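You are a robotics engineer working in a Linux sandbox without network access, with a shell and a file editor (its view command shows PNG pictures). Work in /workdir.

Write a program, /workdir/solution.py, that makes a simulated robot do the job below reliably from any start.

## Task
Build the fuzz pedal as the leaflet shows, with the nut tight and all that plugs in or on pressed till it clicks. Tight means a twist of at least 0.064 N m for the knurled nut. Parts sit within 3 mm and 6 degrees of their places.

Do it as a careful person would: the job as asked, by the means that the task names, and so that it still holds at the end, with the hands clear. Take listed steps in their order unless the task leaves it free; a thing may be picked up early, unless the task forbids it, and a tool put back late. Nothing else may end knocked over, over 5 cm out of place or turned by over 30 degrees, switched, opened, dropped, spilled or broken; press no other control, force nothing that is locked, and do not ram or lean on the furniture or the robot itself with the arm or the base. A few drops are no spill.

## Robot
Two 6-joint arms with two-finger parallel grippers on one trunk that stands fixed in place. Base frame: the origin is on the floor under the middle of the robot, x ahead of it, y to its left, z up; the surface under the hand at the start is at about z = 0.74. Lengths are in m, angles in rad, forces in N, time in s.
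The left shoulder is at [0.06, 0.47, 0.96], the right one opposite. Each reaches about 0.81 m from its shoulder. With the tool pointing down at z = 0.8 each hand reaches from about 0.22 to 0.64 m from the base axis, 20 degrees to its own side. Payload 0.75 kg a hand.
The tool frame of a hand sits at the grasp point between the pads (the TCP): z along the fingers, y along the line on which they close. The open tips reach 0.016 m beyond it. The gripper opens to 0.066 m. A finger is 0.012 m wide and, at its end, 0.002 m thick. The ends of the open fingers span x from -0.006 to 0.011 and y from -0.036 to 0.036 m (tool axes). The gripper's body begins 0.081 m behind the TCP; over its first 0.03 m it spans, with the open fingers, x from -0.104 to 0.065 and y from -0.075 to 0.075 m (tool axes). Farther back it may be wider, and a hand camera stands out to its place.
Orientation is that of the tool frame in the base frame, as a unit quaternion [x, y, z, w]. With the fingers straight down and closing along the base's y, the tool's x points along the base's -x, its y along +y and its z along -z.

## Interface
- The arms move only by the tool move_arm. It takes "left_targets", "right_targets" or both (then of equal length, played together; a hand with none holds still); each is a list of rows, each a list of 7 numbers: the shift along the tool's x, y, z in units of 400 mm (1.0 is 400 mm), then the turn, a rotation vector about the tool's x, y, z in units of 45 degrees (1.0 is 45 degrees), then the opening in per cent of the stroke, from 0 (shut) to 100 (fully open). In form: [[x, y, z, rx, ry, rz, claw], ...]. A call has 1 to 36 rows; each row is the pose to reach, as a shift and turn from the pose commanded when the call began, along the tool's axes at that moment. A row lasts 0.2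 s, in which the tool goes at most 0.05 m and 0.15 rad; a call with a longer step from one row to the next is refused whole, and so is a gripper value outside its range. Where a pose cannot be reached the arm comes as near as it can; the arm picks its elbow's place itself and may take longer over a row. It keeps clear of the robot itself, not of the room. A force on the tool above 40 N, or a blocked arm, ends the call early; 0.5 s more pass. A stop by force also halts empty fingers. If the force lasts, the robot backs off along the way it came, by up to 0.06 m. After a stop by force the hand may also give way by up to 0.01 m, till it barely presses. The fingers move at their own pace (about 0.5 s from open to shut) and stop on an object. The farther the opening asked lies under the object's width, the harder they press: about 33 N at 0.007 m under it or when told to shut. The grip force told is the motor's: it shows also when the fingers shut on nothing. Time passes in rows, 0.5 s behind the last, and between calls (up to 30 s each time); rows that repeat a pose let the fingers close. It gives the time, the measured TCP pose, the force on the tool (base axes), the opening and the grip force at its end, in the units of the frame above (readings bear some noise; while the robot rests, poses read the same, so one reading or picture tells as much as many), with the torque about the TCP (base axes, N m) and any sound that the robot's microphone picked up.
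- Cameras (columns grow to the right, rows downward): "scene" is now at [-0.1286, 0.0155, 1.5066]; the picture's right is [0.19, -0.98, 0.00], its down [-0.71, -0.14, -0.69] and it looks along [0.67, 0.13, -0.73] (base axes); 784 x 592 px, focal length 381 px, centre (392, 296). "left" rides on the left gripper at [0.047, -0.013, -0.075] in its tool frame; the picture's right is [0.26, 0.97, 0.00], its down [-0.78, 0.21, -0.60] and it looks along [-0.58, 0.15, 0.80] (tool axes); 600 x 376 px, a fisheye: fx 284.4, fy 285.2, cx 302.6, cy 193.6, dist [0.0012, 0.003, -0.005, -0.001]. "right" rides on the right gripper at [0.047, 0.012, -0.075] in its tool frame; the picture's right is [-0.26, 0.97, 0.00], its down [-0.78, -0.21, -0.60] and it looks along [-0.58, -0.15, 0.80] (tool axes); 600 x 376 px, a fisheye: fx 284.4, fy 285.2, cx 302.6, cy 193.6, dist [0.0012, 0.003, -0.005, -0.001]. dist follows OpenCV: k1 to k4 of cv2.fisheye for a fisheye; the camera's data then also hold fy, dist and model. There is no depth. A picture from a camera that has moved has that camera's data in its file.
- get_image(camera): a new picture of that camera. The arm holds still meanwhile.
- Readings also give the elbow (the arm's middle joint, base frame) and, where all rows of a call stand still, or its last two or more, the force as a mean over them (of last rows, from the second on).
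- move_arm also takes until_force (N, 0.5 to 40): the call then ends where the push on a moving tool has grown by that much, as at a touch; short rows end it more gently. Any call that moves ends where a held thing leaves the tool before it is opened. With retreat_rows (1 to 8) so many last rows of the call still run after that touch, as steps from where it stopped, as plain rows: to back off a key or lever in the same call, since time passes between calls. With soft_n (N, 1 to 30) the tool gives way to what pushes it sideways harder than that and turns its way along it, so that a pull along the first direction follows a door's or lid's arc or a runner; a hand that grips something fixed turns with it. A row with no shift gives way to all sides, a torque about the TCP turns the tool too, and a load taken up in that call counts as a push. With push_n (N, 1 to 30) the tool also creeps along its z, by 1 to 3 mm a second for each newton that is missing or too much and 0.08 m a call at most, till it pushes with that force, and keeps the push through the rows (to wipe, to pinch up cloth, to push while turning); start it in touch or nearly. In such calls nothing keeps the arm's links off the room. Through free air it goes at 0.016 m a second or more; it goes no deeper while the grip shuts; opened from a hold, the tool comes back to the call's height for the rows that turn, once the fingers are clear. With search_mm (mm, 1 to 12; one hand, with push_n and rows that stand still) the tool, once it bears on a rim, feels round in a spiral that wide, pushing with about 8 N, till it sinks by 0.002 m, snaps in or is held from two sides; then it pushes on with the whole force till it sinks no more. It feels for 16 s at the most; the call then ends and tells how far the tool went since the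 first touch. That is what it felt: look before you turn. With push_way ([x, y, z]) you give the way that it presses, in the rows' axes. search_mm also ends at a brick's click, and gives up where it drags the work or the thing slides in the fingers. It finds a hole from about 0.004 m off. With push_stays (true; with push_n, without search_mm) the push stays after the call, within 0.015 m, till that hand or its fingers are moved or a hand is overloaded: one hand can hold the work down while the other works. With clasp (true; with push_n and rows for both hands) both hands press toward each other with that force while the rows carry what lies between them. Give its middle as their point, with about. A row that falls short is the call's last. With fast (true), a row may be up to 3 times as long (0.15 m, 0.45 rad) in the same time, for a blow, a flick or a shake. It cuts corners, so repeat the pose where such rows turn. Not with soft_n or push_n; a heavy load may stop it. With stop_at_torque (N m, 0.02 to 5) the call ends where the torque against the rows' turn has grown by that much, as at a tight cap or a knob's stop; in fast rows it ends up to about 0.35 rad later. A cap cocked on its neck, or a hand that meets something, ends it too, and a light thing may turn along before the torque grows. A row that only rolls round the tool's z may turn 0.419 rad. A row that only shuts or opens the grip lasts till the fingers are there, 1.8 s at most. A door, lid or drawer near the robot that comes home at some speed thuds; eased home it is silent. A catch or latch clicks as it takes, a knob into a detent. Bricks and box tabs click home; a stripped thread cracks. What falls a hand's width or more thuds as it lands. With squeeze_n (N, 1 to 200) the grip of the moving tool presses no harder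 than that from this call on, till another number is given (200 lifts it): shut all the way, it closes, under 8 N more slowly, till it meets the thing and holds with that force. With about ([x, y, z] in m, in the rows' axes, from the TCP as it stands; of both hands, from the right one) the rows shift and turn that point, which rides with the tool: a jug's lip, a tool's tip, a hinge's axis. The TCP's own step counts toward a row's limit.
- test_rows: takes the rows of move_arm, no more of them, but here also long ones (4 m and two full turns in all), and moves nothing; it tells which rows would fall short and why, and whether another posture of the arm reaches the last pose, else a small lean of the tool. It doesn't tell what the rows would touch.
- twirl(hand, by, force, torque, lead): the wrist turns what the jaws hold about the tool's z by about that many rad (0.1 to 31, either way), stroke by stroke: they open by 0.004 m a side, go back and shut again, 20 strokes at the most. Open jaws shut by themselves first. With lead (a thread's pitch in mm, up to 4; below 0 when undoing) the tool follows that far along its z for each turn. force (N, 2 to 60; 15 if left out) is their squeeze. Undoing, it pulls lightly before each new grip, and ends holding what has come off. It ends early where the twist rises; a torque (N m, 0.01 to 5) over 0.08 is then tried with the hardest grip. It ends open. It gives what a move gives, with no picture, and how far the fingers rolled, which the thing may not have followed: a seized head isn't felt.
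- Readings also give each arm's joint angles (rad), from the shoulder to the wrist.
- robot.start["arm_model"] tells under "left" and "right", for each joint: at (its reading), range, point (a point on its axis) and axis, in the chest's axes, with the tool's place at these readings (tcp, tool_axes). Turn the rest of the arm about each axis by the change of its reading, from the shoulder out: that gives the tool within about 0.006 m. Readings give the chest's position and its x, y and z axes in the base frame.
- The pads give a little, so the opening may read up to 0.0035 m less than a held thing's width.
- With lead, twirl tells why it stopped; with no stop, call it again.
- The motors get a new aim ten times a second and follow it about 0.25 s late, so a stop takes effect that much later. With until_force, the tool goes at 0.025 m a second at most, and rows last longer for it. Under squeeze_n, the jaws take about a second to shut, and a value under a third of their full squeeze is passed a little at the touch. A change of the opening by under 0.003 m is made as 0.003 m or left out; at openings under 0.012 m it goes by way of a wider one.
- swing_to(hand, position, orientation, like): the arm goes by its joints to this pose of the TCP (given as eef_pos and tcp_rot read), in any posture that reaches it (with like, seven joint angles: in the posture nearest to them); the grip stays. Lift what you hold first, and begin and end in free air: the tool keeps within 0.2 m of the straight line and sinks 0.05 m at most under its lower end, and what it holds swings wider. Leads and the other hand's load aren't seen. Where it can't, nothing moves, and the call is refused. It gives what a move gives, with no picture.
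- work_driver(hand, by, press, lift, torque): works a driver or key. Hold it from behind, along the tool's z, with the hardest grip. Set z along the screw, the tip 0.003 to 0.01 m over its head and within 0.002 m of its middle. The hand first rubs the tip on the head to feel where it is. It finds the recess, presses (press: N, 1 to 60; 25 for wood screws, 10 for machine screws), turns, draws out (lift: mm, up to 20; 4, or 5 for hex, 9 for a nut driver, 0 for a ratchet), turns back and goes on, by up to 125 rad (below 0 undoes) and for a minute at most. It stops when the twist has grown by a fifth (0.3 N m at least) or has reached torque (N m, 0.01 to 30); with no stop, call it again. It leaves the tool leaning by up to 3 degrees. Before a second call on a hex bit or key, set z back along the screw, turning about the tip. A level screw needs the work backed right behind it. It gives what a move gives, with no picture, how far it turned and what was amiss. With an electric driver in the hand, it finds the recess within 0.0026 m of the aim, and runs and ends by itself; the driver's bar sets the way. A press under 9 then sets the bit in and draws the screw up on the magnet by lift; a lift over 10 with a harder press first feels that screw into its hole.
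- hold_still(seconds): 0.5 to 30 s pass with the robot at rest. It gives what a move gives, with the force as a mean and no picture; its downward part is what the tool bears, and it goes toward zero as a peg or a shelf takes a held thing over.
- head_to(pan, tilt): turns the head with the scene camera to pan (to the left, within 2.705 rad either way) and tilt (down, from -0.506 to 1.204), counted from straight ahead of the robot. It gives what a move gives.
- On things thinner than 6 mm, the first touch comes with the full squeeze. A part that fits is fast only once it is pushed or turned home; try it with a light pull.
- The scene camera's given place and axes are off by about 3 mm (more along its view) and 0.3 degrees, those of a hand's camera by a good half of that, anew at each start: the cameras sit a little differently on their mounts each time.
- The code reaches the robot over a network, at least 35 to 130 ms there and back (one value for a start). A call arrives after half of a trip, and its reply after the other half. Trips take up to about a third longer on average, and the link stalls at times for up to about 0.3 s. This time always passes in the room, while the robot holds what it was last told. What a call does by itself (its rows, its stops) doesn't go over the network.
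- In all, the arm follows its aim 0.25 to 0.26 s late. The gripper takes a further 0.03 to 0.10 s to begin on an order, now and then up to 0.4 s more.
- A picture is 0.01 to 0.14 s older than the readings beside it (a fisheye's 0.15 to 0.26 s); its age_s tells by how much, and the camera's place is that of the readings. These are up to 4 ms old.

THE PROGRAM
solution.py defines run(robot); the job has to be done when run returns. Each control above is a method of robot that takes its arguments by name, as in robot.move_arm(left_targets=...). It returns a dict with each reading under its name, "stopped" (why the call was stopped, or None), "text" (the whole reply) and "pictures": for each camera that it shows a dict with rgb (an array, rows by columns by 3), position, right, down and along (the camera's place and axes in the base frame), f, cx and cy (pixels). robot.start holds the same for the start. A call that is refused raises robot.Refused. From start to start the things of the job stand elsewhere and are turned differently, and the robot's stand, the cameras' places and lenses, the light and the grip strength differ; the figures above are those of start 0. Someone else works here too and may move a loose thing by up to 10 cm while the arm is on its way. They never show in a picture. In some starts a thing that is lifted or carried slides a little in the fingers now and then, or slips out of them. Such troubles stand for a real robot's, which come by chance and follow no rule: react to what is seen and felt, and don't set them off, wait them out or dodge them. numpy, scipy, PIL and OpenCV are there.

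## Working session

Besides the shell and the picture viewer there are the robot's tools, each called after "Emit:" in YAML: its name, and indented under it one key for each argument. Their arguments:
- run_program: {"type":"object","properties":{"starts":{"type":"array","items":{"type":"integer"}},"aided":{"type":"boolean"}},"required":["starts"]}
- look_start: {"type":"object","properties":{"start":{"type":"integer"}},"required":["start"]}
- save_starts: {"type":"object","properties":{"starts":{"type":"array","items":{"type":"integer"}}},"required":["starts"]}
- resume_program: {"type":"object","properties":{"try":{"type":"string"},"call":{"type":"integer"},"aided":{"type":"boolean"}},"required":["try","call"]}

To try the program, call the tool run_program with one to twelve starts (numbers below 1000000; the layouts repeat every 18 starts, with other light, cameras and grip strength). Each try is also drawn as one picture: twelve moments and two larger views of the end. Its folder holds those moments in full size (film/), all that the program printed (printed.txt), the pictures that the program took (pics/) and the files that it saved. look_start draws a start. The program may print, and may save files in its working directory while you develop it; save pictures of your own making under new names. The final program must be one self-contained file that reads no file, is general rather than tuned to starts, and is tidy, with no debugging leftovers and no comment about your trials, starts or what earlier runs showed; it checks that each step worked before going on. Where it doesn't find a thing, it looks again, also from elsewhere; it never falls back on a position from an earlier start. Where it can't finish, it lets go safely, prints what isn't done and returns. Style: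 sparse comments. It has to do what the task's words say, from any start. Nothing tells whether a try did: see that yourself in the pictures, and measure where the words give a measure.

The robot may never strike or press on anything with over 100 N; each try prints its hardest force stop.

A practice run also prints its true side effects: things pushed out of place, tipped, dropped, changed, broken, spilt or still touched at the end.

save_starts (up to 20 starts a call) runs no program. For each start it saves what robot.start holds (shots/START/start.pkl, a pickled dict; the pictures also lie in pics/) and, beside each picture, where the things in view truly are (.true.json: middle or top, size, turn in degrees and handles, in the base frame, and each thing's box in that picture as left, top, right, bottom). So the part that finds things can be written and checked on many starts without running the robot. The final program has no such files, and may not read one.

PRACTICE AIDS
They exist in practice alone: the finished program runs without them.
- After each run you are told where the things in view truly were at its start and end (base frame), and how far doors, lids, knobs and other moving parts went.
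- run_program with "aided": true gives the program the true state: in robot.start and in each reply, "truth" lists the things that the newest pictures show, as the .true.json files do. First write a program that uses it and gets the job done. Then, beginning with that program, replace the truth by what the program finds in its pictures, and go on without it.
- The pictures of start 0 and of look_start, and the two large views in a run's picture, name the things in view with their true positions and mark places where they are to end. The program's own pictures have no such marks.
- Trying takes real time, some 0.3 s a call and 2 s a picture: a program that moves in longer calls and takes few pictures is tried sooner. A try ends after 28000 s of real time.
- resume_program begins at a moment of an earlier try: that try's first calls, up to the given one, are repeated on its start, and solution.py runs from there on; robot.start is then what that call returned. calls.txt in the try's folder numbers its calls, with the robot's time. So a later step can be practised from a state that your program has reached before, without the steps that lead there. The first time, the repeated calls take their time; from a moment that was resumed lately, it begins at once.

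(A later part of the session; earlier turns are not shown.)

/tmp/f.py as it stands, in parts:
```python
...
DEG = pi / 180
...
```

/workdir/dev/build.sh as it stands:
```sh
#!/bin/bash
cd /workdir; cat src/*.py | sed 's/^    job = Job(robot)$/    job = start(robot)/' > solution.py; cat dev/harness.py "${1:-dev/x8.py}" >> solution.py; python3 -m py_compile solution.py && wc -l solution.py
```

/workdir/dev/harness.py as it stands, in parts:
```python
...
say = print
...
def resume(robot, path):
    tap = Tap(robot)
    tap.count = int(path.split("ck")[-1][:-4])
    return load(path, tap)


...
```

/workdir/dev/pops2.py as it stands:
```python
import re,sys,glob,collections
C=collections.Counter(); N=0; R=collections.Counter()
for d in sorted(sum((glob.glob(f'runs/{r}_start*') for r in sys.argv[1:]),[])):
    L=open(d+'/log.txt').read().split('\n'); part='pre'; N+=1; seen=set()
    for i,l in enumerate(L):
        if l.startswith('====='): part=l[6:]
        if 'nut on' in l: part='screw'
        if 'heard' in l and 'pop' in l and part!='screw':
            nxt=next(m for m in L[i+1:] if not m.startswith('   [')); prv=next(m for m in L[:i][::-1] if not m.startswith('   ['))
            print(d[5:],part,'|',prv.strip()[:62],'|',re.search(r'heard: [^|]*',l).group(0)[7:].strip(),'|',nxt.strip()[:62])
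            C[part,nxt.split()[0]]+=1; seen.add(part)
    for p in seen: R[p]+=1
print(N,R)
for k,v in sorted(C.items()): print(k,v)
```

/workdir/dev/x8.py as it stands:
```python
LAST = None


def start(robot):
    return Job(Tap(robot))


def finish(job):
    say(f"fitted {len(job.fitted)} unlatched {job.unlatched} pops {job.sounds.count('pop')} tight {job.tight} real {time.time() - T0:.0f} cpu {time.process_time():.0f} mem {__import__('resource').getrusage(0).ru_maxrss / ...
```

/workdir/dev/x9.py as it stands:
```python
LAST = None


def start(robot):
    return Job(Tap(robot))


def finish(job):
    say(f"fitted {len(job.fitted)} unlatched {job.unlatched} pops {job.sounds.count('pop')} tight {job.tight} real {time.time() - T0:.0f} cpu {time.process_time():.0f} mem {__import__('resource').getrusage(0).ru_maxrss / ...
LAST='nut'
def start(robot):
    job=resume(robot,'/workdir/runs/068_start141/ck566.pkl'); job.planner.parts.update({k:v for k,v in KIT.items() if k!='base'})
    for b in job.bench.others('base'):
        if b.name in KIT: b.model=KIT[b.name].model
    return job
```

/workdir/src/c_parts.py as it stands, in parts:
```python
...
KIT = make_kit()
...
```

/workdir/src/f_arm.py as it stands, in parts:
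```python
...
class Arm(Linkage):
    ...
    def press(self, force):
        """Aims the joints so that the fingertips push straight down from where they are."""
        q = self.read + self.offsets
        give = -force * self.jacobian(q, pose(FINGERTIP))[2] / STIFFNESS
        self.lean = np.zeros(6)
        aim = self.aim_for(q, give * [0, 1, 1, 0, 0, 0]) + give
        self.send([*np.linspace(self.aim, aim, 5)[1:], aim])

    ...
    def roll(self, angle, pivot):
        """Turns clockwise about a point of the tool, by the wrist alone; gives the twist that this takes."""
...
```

```bash
cd /workdir && python3 dev/pops2.py 073; for r in runs/073_start*; do echo $r $(grep -c "^NUT" $r/log.txt) ; grep -E "rises" $r/log.txt | cut -c1-260; awk '/nut on/{f=1} /===== cap/{f=0} f && /pop/' $r/log.txt | cut -c1-100; done; grep -hE "CRASH|BAFFLED|DISOWN" runs/073_start*/log.txt | head; grep -E "Trouble" runs/073_start*/log.txt | cut -c1-150
```

```text
073_start162 nut | ENTER 2.5 [ 0.16 -0.56  1.33] [-3.4 -7.1  1. ] | pop | ENTER -1.0 [-0.58 -0.37 -2.67] [-2.8 -4.8  1.4]
073_start162 cap | ENTER 2.5 [ 1.14 -0.03  4.91] [-2.7 -3.7  4.5] | pop | ENTER -1.0 [1.74 1.95 5.37] [-0.6 -2.4  6.9]
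073_start162 cap | PRESS 8 [0.42 0.1  0.58] [ 0.4  1.1 11.3] | pop | let go 0.0319 0.1
073_start162 red knob | ENTER 8.3 [ 0.35  0.08 11.07] [0.1 0.7 3.8] | pop | ENTER 3.7 [ 0.41 -2.06  5.87] [-1.9  2.8  1.3]
073_start163 transistor 1 | PRESS 20 [-0.19  0.37 -1.31] [ 1.3  1.9 24.3] | pop | let go 0.0199 0.0
073_start163 blue pot | PRESS 20 [ 0.2   0.18 -0.69] [ 3.1  2.4 20.8] | pop | let go 0.0257 0.1
073_start163 cap | ENTER 2.5 [0.06 0.07 4.22] [-0.4 -0.9  4.9] | pop | ENTER -1.0 [1.82 0.49 1.45] [0.  0.7 6.2]
073_start165 cap | ENTER 2.5 [0.21 0.07 4.54] [-0.3 -0.7  5. ] | pop | ENTER -1.0 [-0.04  2.03  3.06] [-2.4 -6.1  1.4]
073_start166 cap | ENTER 2.5 [-0.39  0.44  5.69] [-2.9 -2.2  7.8] | pop | FEEL 5.7 [-0.56 -0.54  3.58]
073_start170 blue knob | ENTER 8.3 [-0.59  0.78 10.99] [-3.1 -5.5  3.5] | pop | ENTER 3.7 [-0.31 -1.02  2.35] [-2.5 -3.3  3.3]
073_start171 cap | ENTER -1.0 [0.81 0.47 3.67] [-1.3 -1.5  9. ] | pop | PRESS 8 [-0.11 -0.29  0.48] [1.5 1.9 7. ]
073_start172 cap | ENTER -1.0 [-0.38  0.13  4.13] [-1.5 -2.3  8.1] | pop | PRESS 8 [-1.74 -0.93  0.18] [1.  1.6 7.3]
12 Counter({'cap': 6, 'red knob': 1, 'nut': 1, 'blue pot': 1, 'transistor 1': 1, 'blue knob': 1})
('blue knob', 'ENTER') 1
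('blue pot', 'let') 1
('cap', 'ENTER') 3
('cap', 'FEEL') 1
('cap', 'PRESS') 2
('cap', 'let') 1
('nut', 'ENTER') 1
('red knob', 'ENTER') 1
('transistor 1', 'let') 1
runs/073_start162 11
   rises [ 0.03 -0.05 -0.02  0.02  0.1   0.12  0.12  0.11  0.12  0.16  0.2 ] 0.019 24 0.05406287588547094
runs/073_start163 11
   rises [0.07 0.12 0.09 0.15 0.12 0.13 0.12 0.15 0.16] 0.0199 16 0.04019805325126661
runs/073_start164 11
   rises [-0.01  0.03  0.07  0.1   0.11  0.08  0.15  0.09  0.13  0.13  0.19] 0.019 22 0.0644666143575454
runs/073_start165 11
   rises [0.13 0.15 0.31 0.26] 0.0196 8 0.059141526854215976
   [710 move_arm] heard: pop
runs/073_start166 11
   rises [0.13 0.09 0.12 0.06 0.11 0.07 0.03 0.2  0.3 ] 0.0192 24 0.05899768613579312
   [728 move_arm] heard: pop
runs/073_start167 11
   rises [0.11 0.13 0.14 0.1  0.12 0.11 0.14 0.11 0.14 0.11 0.04 0.05 0.11 0.12] 0.0192 30 0.06518196446202897
runs/073_start168 11
   rises [ 0.01 -0.02  0.03  0.16  0.17  0.12  0.1 ] 0.0193 16 0.05075165557620415
runs/073_start169 11
   rises [0.03 0.07 0.11 0.11 0.1  0.07 0.09 0.05 0.03 0.09 0.06 0.11 0.13 0.15 0.16] 0.0192 37 0.049654944015394525
   [806 move_arm] heard: pop
runs/073_start170 12
   rises [ 0.03  0.04 -0.01  0.01  0.06  0.06  0.04  0.    0.02  0.03  0.01  0.02  0.04 -0.01 -0.01  0.01  0.02 -0.01  0.02  0.01 -0.03  0.01  0.    0.01  0.03 -0.01 -0.05  0.01  0.01  0.02  0.01 -0.04  0.03
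   rises [ 0.01  0.01  0.01  0.03  0.03  0.04  0.01  0.02  0.05  0.04  0.04  0.04  0.03  0.01  0.04  0.05  0.05  0.02  0.01  0.03  0.05  0.04  0.01 -0.01 -0.02 -0.01 -0.    0.03 -0.02 -0.   -0.   -0.    0.02
   [659 move_arm] heard: pop
runs/073_start171 12
   rises [ 0.03 -0.03  0.04  0.12  0.14  0.09  0.12  0.13  0.13  0.12  0.15] 0.019 22 0.039745874605960324
   [809 move_arm] heard: pop
runs/073_start172 12
   rises [0.1  0.08 0.11 0.1  0.13 0.13 0.11 0.15] 0.0198 14 0.0668546381225975
runs/073_start173 12
   rises [0.11 0.12 0.13 0.1  0.14 0.19] 0.0191 11 0.06381842328585878
runs/073_start162/log.txt:Trouble with fitting the black jack: the black jack is not where it was
runs/073_start162/log.txt:Trouble with fitting the cap: the cap is not where it was
runs/073_start162/log.txt:Trouble with fitting the red knob: the red knob needs another grasp
runs/073_start163/log.txt:Trouble with fitting the transistor 2: the transistor 2 does not go home
runs/073_start166/log.txt:Trouble with placing the base: the base is not where it was
runs/073_start167/log.txt:Trouble with fitting the board: the board sits badly in the fingers
runs/073_start167/log.txt:Trouble with fitting the white jack: the white jack does not go home
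runs/073_start168/log.txt:Trouble with fitting the battery: stopped in row 22 (left hand): the held thing left the tool; the commanded pose is now the
runs/073_start168/log.txt:Trouble with fitting the red pot: the red pot is not in the fingers
runs/073_start170/log.txt:Trouble with fitting the transistor 2: the transistor 2 does not go home
runs/073_start171/log.txt:Trouble with fitting the switch: the switch does not go home
runs/073_start171/log.txt:Trouble with tightening the nut: stopped in row 11 (right hand): the held thing left the tool; the commanded pose is now the
runs/073_start171/log.txt:Trouble with fitting the cap: the cap is not where it was
runs/073_start172/log.txt:Trouble with tightening the nut: stopped in row 9 (right hand): the held thing left the tool; the commanded pose is now the 
runs/073_start172/log.txt:Trouble with tightening the nut: stopped in row 9 (right hand): the held thing left the tool; the commanded pose is now the 
runs/073_start173/log.txt:Trouble with tightening the nut: stopped in row 11 (left hand): the held thing left the tool; the commanded pose is now the 
runs/073_start173/log.txt:Trouble with tightening the nut: stopped in row 8 (left hand): the held thing left the tool; the commanded pose is now the m
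```

```bash
cd /workdir && awk '/nut on/{f=1} /===== cap/{f=0} f' runs/073_start170/log.txt | grep -v "note.*sight" | cut -c1-900; awk '/nut on/{f=1} /===== cap/{f=0} f' runs/073_start172/log.txt | grep -v "note.*sight" | cut -c1-260
```

```text
== checkpoint 626 nut on t=1010.2 real=1011
  note 158 check nut score 0.47 d [-0.22 -0.21  5.28] [ 0.04  0.35 -0.99]
NUT 0.0 5.3 gap 0.0207 [ 1.19  1.17 -0.1 ]
   twists [0.05 0.09 0.11 0.09] 0.02 2.2 0
  note 160 check nut score 0.46 d [-0.07 -0.1   4.76] [-0.29  0.08 -1.46]
NUT 0.75 4.8 gap 0.0207 [ 0.04  1.25 -0.39]
   [659 move_arm] heard: pop
   twists [0.06 0.06 0.04 0.09] 0.0205 3.2 1
  note 162 check nut score 0.51 d [-0.15  0.15  5.13] [ 0.22  0.15 -0.97]
NUT 1.5 5.1 gap 0.02 [ 0.71 -0.75  3.06]
   twists [ 0.07  0.07  0.04 -0.03] 0.02 1.6 1
  note 164 check nut score 0.47 d [-0.83 -0.23  4.48] [ 0.45  0.3  -0.49]
NUT 2.25 4.5 gap 0.0207 [-0.3  -0.58 -0.02]
   twists [0.03 0.07 0.08 0.05] 0.0207 3.8 1
  note 166 check nut score 0.45 d [-0.25 -0.12  4.56] [-0.05  0.35 -0.92]
NUT 3.0 4.6 gap 0.02 [-0.04  1.23 -1.67]
   twists [0.05 0.03 0.07 0.05] 0.0198 3.8 1
  note 168 check nut score 0.47 d [0.59 0.04 3.92] [-0.63 -0.27  0.27]
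NUT 3.75 3.9 gap 0.0207 [-1.01 -1.2   0.09]
   twists [0.04 0.03 0.05 0.08] 0.02 1.5 1
  note 170 check nut score 0.50 d [-0.17  0.42  4.42] [ 0.46 -0.88  0.1 ]
NUT 4.5 4.4 gap 0.0207 [ 0.94 -1.25  0.87]
   twists [0.09 0.08 0.03 0.11] 0.02 1.5 1
  note 172 check nut score 0.49 d [0.05 0.22 4.1 ] [0.02 0.02 0.46]
NUT 5.25 4.1 gap 0.0207 [ 1.37 -0.4   1.15]
   twists [0.03 0.06 0.07 0.1 ] 0.02 2.2 1
  note 174 check nut score 0.48 d [-0.8  -0.12  2.97] [-0.13 -0.19 -0.54]
NUT 6.0 3.0 gap 0.0207 [-0.11 -0.75  1.08]
   twists [0.03 0.1  0.04 0.05] 0.02 2.1 1
  note 176 check nut score 0.46 d [0.08 0.27 2.59] [-0.76 -0.08  0.1 ]
NUT 6.75 2.6 gap 0.0207 [ 1.2  -1.87  0.5 ]
   twists [0.06 0.07 0.02 0.08] 0.02 2.4 1
  note 178 check nut score 0.50 d [-0.06  0.15  2.  ] [-1.79  0.   -1.01]
NUT 7.5 2.0 gap 0.02 [ 1.7  -2.35  1.33]
   rises [ 0.03  0.04 -0.01  0.01  0.06  0.06  0.04  0.    0.02  0.03  0.01  0.02  0.04 -0.01 -0.01  0.01  0.02 -0.01  0.02  0.01 -0.03  0.01  0.    0.01  0.03 -0.01 -0.05  0.01  0.01  0.02  0.01 -0.04  0.03
  0.02  0.    0.03  0.01 -0.02  0.02  0.01  0.01 -0.    0.03] 0.0198 265 0.05972571248189042
  note 180 check nut score 0.41 d [-0.42  0.13  1.71] [-1.6   0.02 -0.89]
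NUT 7.5 1.7 gap 0.0198 [-1.23  1.86 -0.81]
   rises [ 0.01  0.01  0.01  0.03  0.03  0.04  0.01  0.02  0.05  0.04  0.04  0.04  0.03  0.01  0.04  0.05  0.05  0.02  0.01  0.03  0.05  0.04  0.01 -0.01 -0.02 -0.01 -0.    0.03 -0.02 -0.   -0.   -0.    0.02
 -0.   -0.01 -0.01 -0.01 -0.    0.01 -0.02  0.05  0.01  0.05  0.09  0.12  0.11  0.13  0.11  0.11  0.08  0.3 ] 0.0191 247 0.05972571248189042
PUSH switch 8 [ 1.57 -1.27  1.71] [-2.   3.4 12.3]
   [949 move_arm] heard: snap
PUSH switch 14 [ 1.88 -0.84  0.71] [ 0.8  1.2 18.4]
== checkpoint 951 nut t=1526.1 real=1373
== checkpoint 604 nut on t=994.3 real=1027
  note 133 check nut score 0.42 d [-0.37 -0.09  4.96] [0.07 0.23 0.62]
NUT 0.0 5.0 gap 0.0201 [-0.72 -0.87  1.72]
   twists [0.04 0.04 0.09 0.08] 0.0201 2.0 0
  note 135 check nut score 0.46 d [-0.3  -0.07  4.29] [-0.02  1.06  0.34]
NUT 0.75 4.3 gap 0.0207 [1.25 0.68 0.93]
   twists [0.05 0.04 0.06 0.08] 0.0201 1.4 0
  note 137 check nut score 0.51 d [-0.29  0.24  3.8 ] [0.05 1.17 0.51]
NUT 1.5 3.8 gap 0.0207 [-0.8   0.41  2.72]
   twists [0.06 0.04 0.01 0.01] 0.0201 2.4 0
  note 139 check nut score 0.48 d [-0.11  0.38  2.93] [-0.67  0.53  0.02]
NUT 2.25 2.9 gap 0.0207 [-0.64  0.09  0.59]
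   twists [0.1  0.06 0.07 0.06] 0.0201 1.8 0
  note 141 check nut score 0.44 d [-0.28  0.48  1.95] [ 0.06 -0.07  0.13]
NUT 3.0 2.0 gap 0.0207 [ 1.35  1.02 -0.3 ]
   twists [0.07 0.05 0.06 0.08] 0.0201 1.4 0
  note 143 check nut score 0.47 d [-0.27  0.48  1.22] [ 0.4  -0.73  0.06]
NUT 3.75 1.2 gap 0.0207 [-0.54 -0.03 -1.04]
   twists [0.03 0.03 0.03 0.08] 0.0201 2.4 0
  note 145 check nut score 0.45 d [-0.41  0.71  0.66] [ 0.4  -1.56 -0.27]
NUT 4.5 0.7 gap 0.0207 [-0.27  0.49 -0.09]
   twists [0.07 0.08 0.07 0.11] 0.0201 1.6 0
  note 147 check nut score 0.40 d [-0.28  0.63  0.35] [ 0.64 -1.65 -0.09]
NUT 5.25 0.3 gap 0.0207 [-3.1  -1.78 -2.14]
   [744 move_arm] stopped in row 9 (right hand): the held thing left the tool; the commanded pose is now the measured one
Trouble with tightening the nut: stopped in row 9 (right hand): the held thing left the tool; the commanded pose is now the measured one
  note 149 check nut score 0.40 d [-0.01  0.96 -0.04] [-0.34 -1.43 -0.71]
NUT 5.81 -0.0 gap 0.0204 [0.25 1.07 1.08]
   twists [0.1  0.02 0.09 0.08] 0.0204 2.3 0
  note 151 check nut score 0.37 d [-0.48  0.56 -0.9 ] [-0.23 -0.23  0.51]
NUT 6.56 -0.9 gap 0.0207 [-1.99 -0.64  0.1 ]
   [782 move_arm] stopped in row 9 (right hand): the held thing left the tool; the commanded pose is now the measured one
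Trouble with tightening the nut: stopped in row 9 (right hand): the held thing left the tool; the commanded pose is now the measured one
  note 153 check nut score 0.43 d [-0.17  0.71 -1.  ] [ 0.75 -2.12 -0.08]
NUT 7.13 -1.0 gap 0.0207 [-0.19  0.48  2.13]
   twists [0.07 0.13 0.04 0.07] 0.0204 2.4 0
  note 155 check nut score 0.42 d [-0.22  0.46 -0.74] [ 0.05 -0.23 -0.15]
NUT 7.88 -0.7 gap 0.0198 [0.98 0.59 0.43]
   rises [0.1  0.08 0.11 0.1  0.13 0.13 0.11 0.15] 0.0198 14 0.0668546381225975
== checkpoint 828 nut t=1466.9 real=1344
```

```bash
cd /workdir && cp -r src src_bak11 && (cat dev/x8.py; cat <<'EOT'
def start(robot):
    job=resume(robot,'/workdir/runs/073_start170/ck951.pkl'); job.planner.parts.update({k:v for k,v in KIT.items() if k!='base'})
    def tighten(arm, pivot):
        arm.press(7)
        out=[]
        for k in range(8):
            out.append(arm.roll(1.5*DEG, pivot))
        say('fwd', np.array(out), 'baseline', np.median(job.twists), job.sounds.count('pop'))
        out=[]
        for k in range(30):
            out.append(arm.roll(-2*DEG, pivot))
        say('back', np.array(out), job.sounds.count('pop'))
        out=[]
        for k in range(10):
            out.append(arm.roll(-6*DEG, pivot))
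        say('back', np.array(out), job.sounds.count('pop'))
        job.tight=True
    def loosen(arm, pivot):
        arm.press(7)
        out=[]
        for k in range(30):
            out.append(arm.roll(-1.5*DEG, pivot))
        say('back', np.array(out), job.sounds.count('pop'))
        out=[]
        for k in range(10):
            out.append(arm.roll(-6*DEG, pivot))
        say('back', np.array(out), job.sounds.count('pop'))
        out=[]
        for k in range(50):
            out.append(arm.roll(3*DEG, pivot))
        say('fwd', np.array(out), job.sounds.count('pop'))
    job.tighten=loosen
    global NUT_STROKE
    NUT_STROKE=0.1
    job.build=job.screw
    return job
EOT
) > dev/x9.py; dev/build.sh dev/x9.py
```

```text
2727 solution.py
```

Emit:
resume_program:
  try: "runs/073_start170"
  call: 951

```text
start 170: the program ran to its end; ended at 1635 s after 105 calls; force stops 0; side effects: none; picture: runs/074_start170/film.png
truly, at the start (base frame, m): pedal base middle [0.429, -0.166, 0.75], turned 93.0 degrees; pedal cover middle [0.458, -0.442, 0.755], turned 81.0 degrees; switch washer middle [0.525, -0.248, 0.754], turned -68.0 degrees; circuit board middle [0.391, -0.085, 0.756], turned -92.0 degrees; pedal battery middle [0.294, 0.145, 0.748], turned 37.0 degrees; transistor middle [0.487, 0.118, 0.745], turned -163.0 degrees; transistor middle [0.373, 0.033, 0.745], turned 119.0 degrees; white jack socket middle [0.421, 0.156, 0.747], turned 137.0 degrees; black jack socket middle [0.253, 0.056, 0.747], turned -95.0 degrees; red potentiometer middle [0.376, 0.123, 0.748], turned 81.0 degrees; yellow potentiometer middle [0.479, -0.009, 0.748], turned 22.0 degrees; blue potentiometer middle [0.543, -0.132, 0.748], turned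 -129.0 degrees; foot switch middle [0.431, 0.045, 0.748], turned 96.0 degrees; knurled nut middle [0.369, -0.36, 0.744], turned 112.0 degrees; red knob middle [0.392, -0.312, 0.748], turned 56.0 degrees; yellow knob middle [0.606, -0.41, 0.748], turned 111.0 degrees
truly, at the end (base frame, m): pedal base middle [0.307, 0.03, 0.75], turned -4.0 degrees; pedal cover middle [0.307, 0.03, 0.76], turned -3.0 degrees; switch washer middle [0.305, 0.007, 0.776], turned -152.0 degrees; red potentiometer middle [0.297, 0.084, 0.773], turned -94.0 degrees; yellow potentiometer middle [0.324, 0.083, 0.773], turned -92.0 degrees; blue potentiometer middle [0.309, 0.06, 0.773], turned 87.0 degrees; foot switch middle [0.306, 0.008, 0.777], turned 175.0 degrees; knurled nut middle [0.306, 0.008, 0.782], turned 48.0 degrees; red knob middle [0.392, -0.312, 0.748], turned 56.0 degrees; yellow knob middle [0.606, -0.41, 0.748], turned 111.0 degrees; blue knob middle [0.471, -0.334, 0.748], turned -43.0 degrees; switch topper middle [0.459, -0.231, 0.746], turned -116.0 degrees; guard cage middle [0.374, 0.57, 0.857], turned -90.0 degrees; black block middle [0.359, -0.563, 0.795], turned -90.0 degrees; red block middle [0.431, -0.563, 0.783], turned -92.0 degrees; valve amplifier middle [0.412, 0.57, 0.826], turned -90.0 degrees
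back [-0.1  -0.16 -0.14 -0.16 -0.2  -0.15 -0.18 -0.17 -0.14 -0.12 -0.12 -0.14 -0.16 -0.13 -0.1  -0.11 -0.06 -0.12 -0.06 -0.03 -0.09 -0.03 -0.14 -0.07 -0.09 -0.05 -0.08 -0.04 -0.05 -0.09] 1
back [-0.07 -0.07 -0.02 -0.06 -0.06 -0.04 -0.03 -0.1  -0.06 -0.06] 2
fwd [0.03 0.04 0.08 0.05 0.08 0.04 0.05 0.04 0.04 0.08 0.06 0.08 0.06 0.07 0.08 0.09 0.04 0.07 0.11 0.11 0.06 0.06 0.06 0.08 0.09 0.07 0.07 0.1  0.12 0.1  0.17 0.15 0.17 0.19 0.2  0.28 0.36 0.4  0.32
 0.3  0.26 0.24 0.15 0.17 0.12 0.09 0.24 0.28 0.44 0.38] 2
fitted 13 unlatched 0 pops 2 tight True real 856 cpu 2 mem 161
```

```bash
cd /workdir && dev/build.sh
```

```text
2691 solution.py
```

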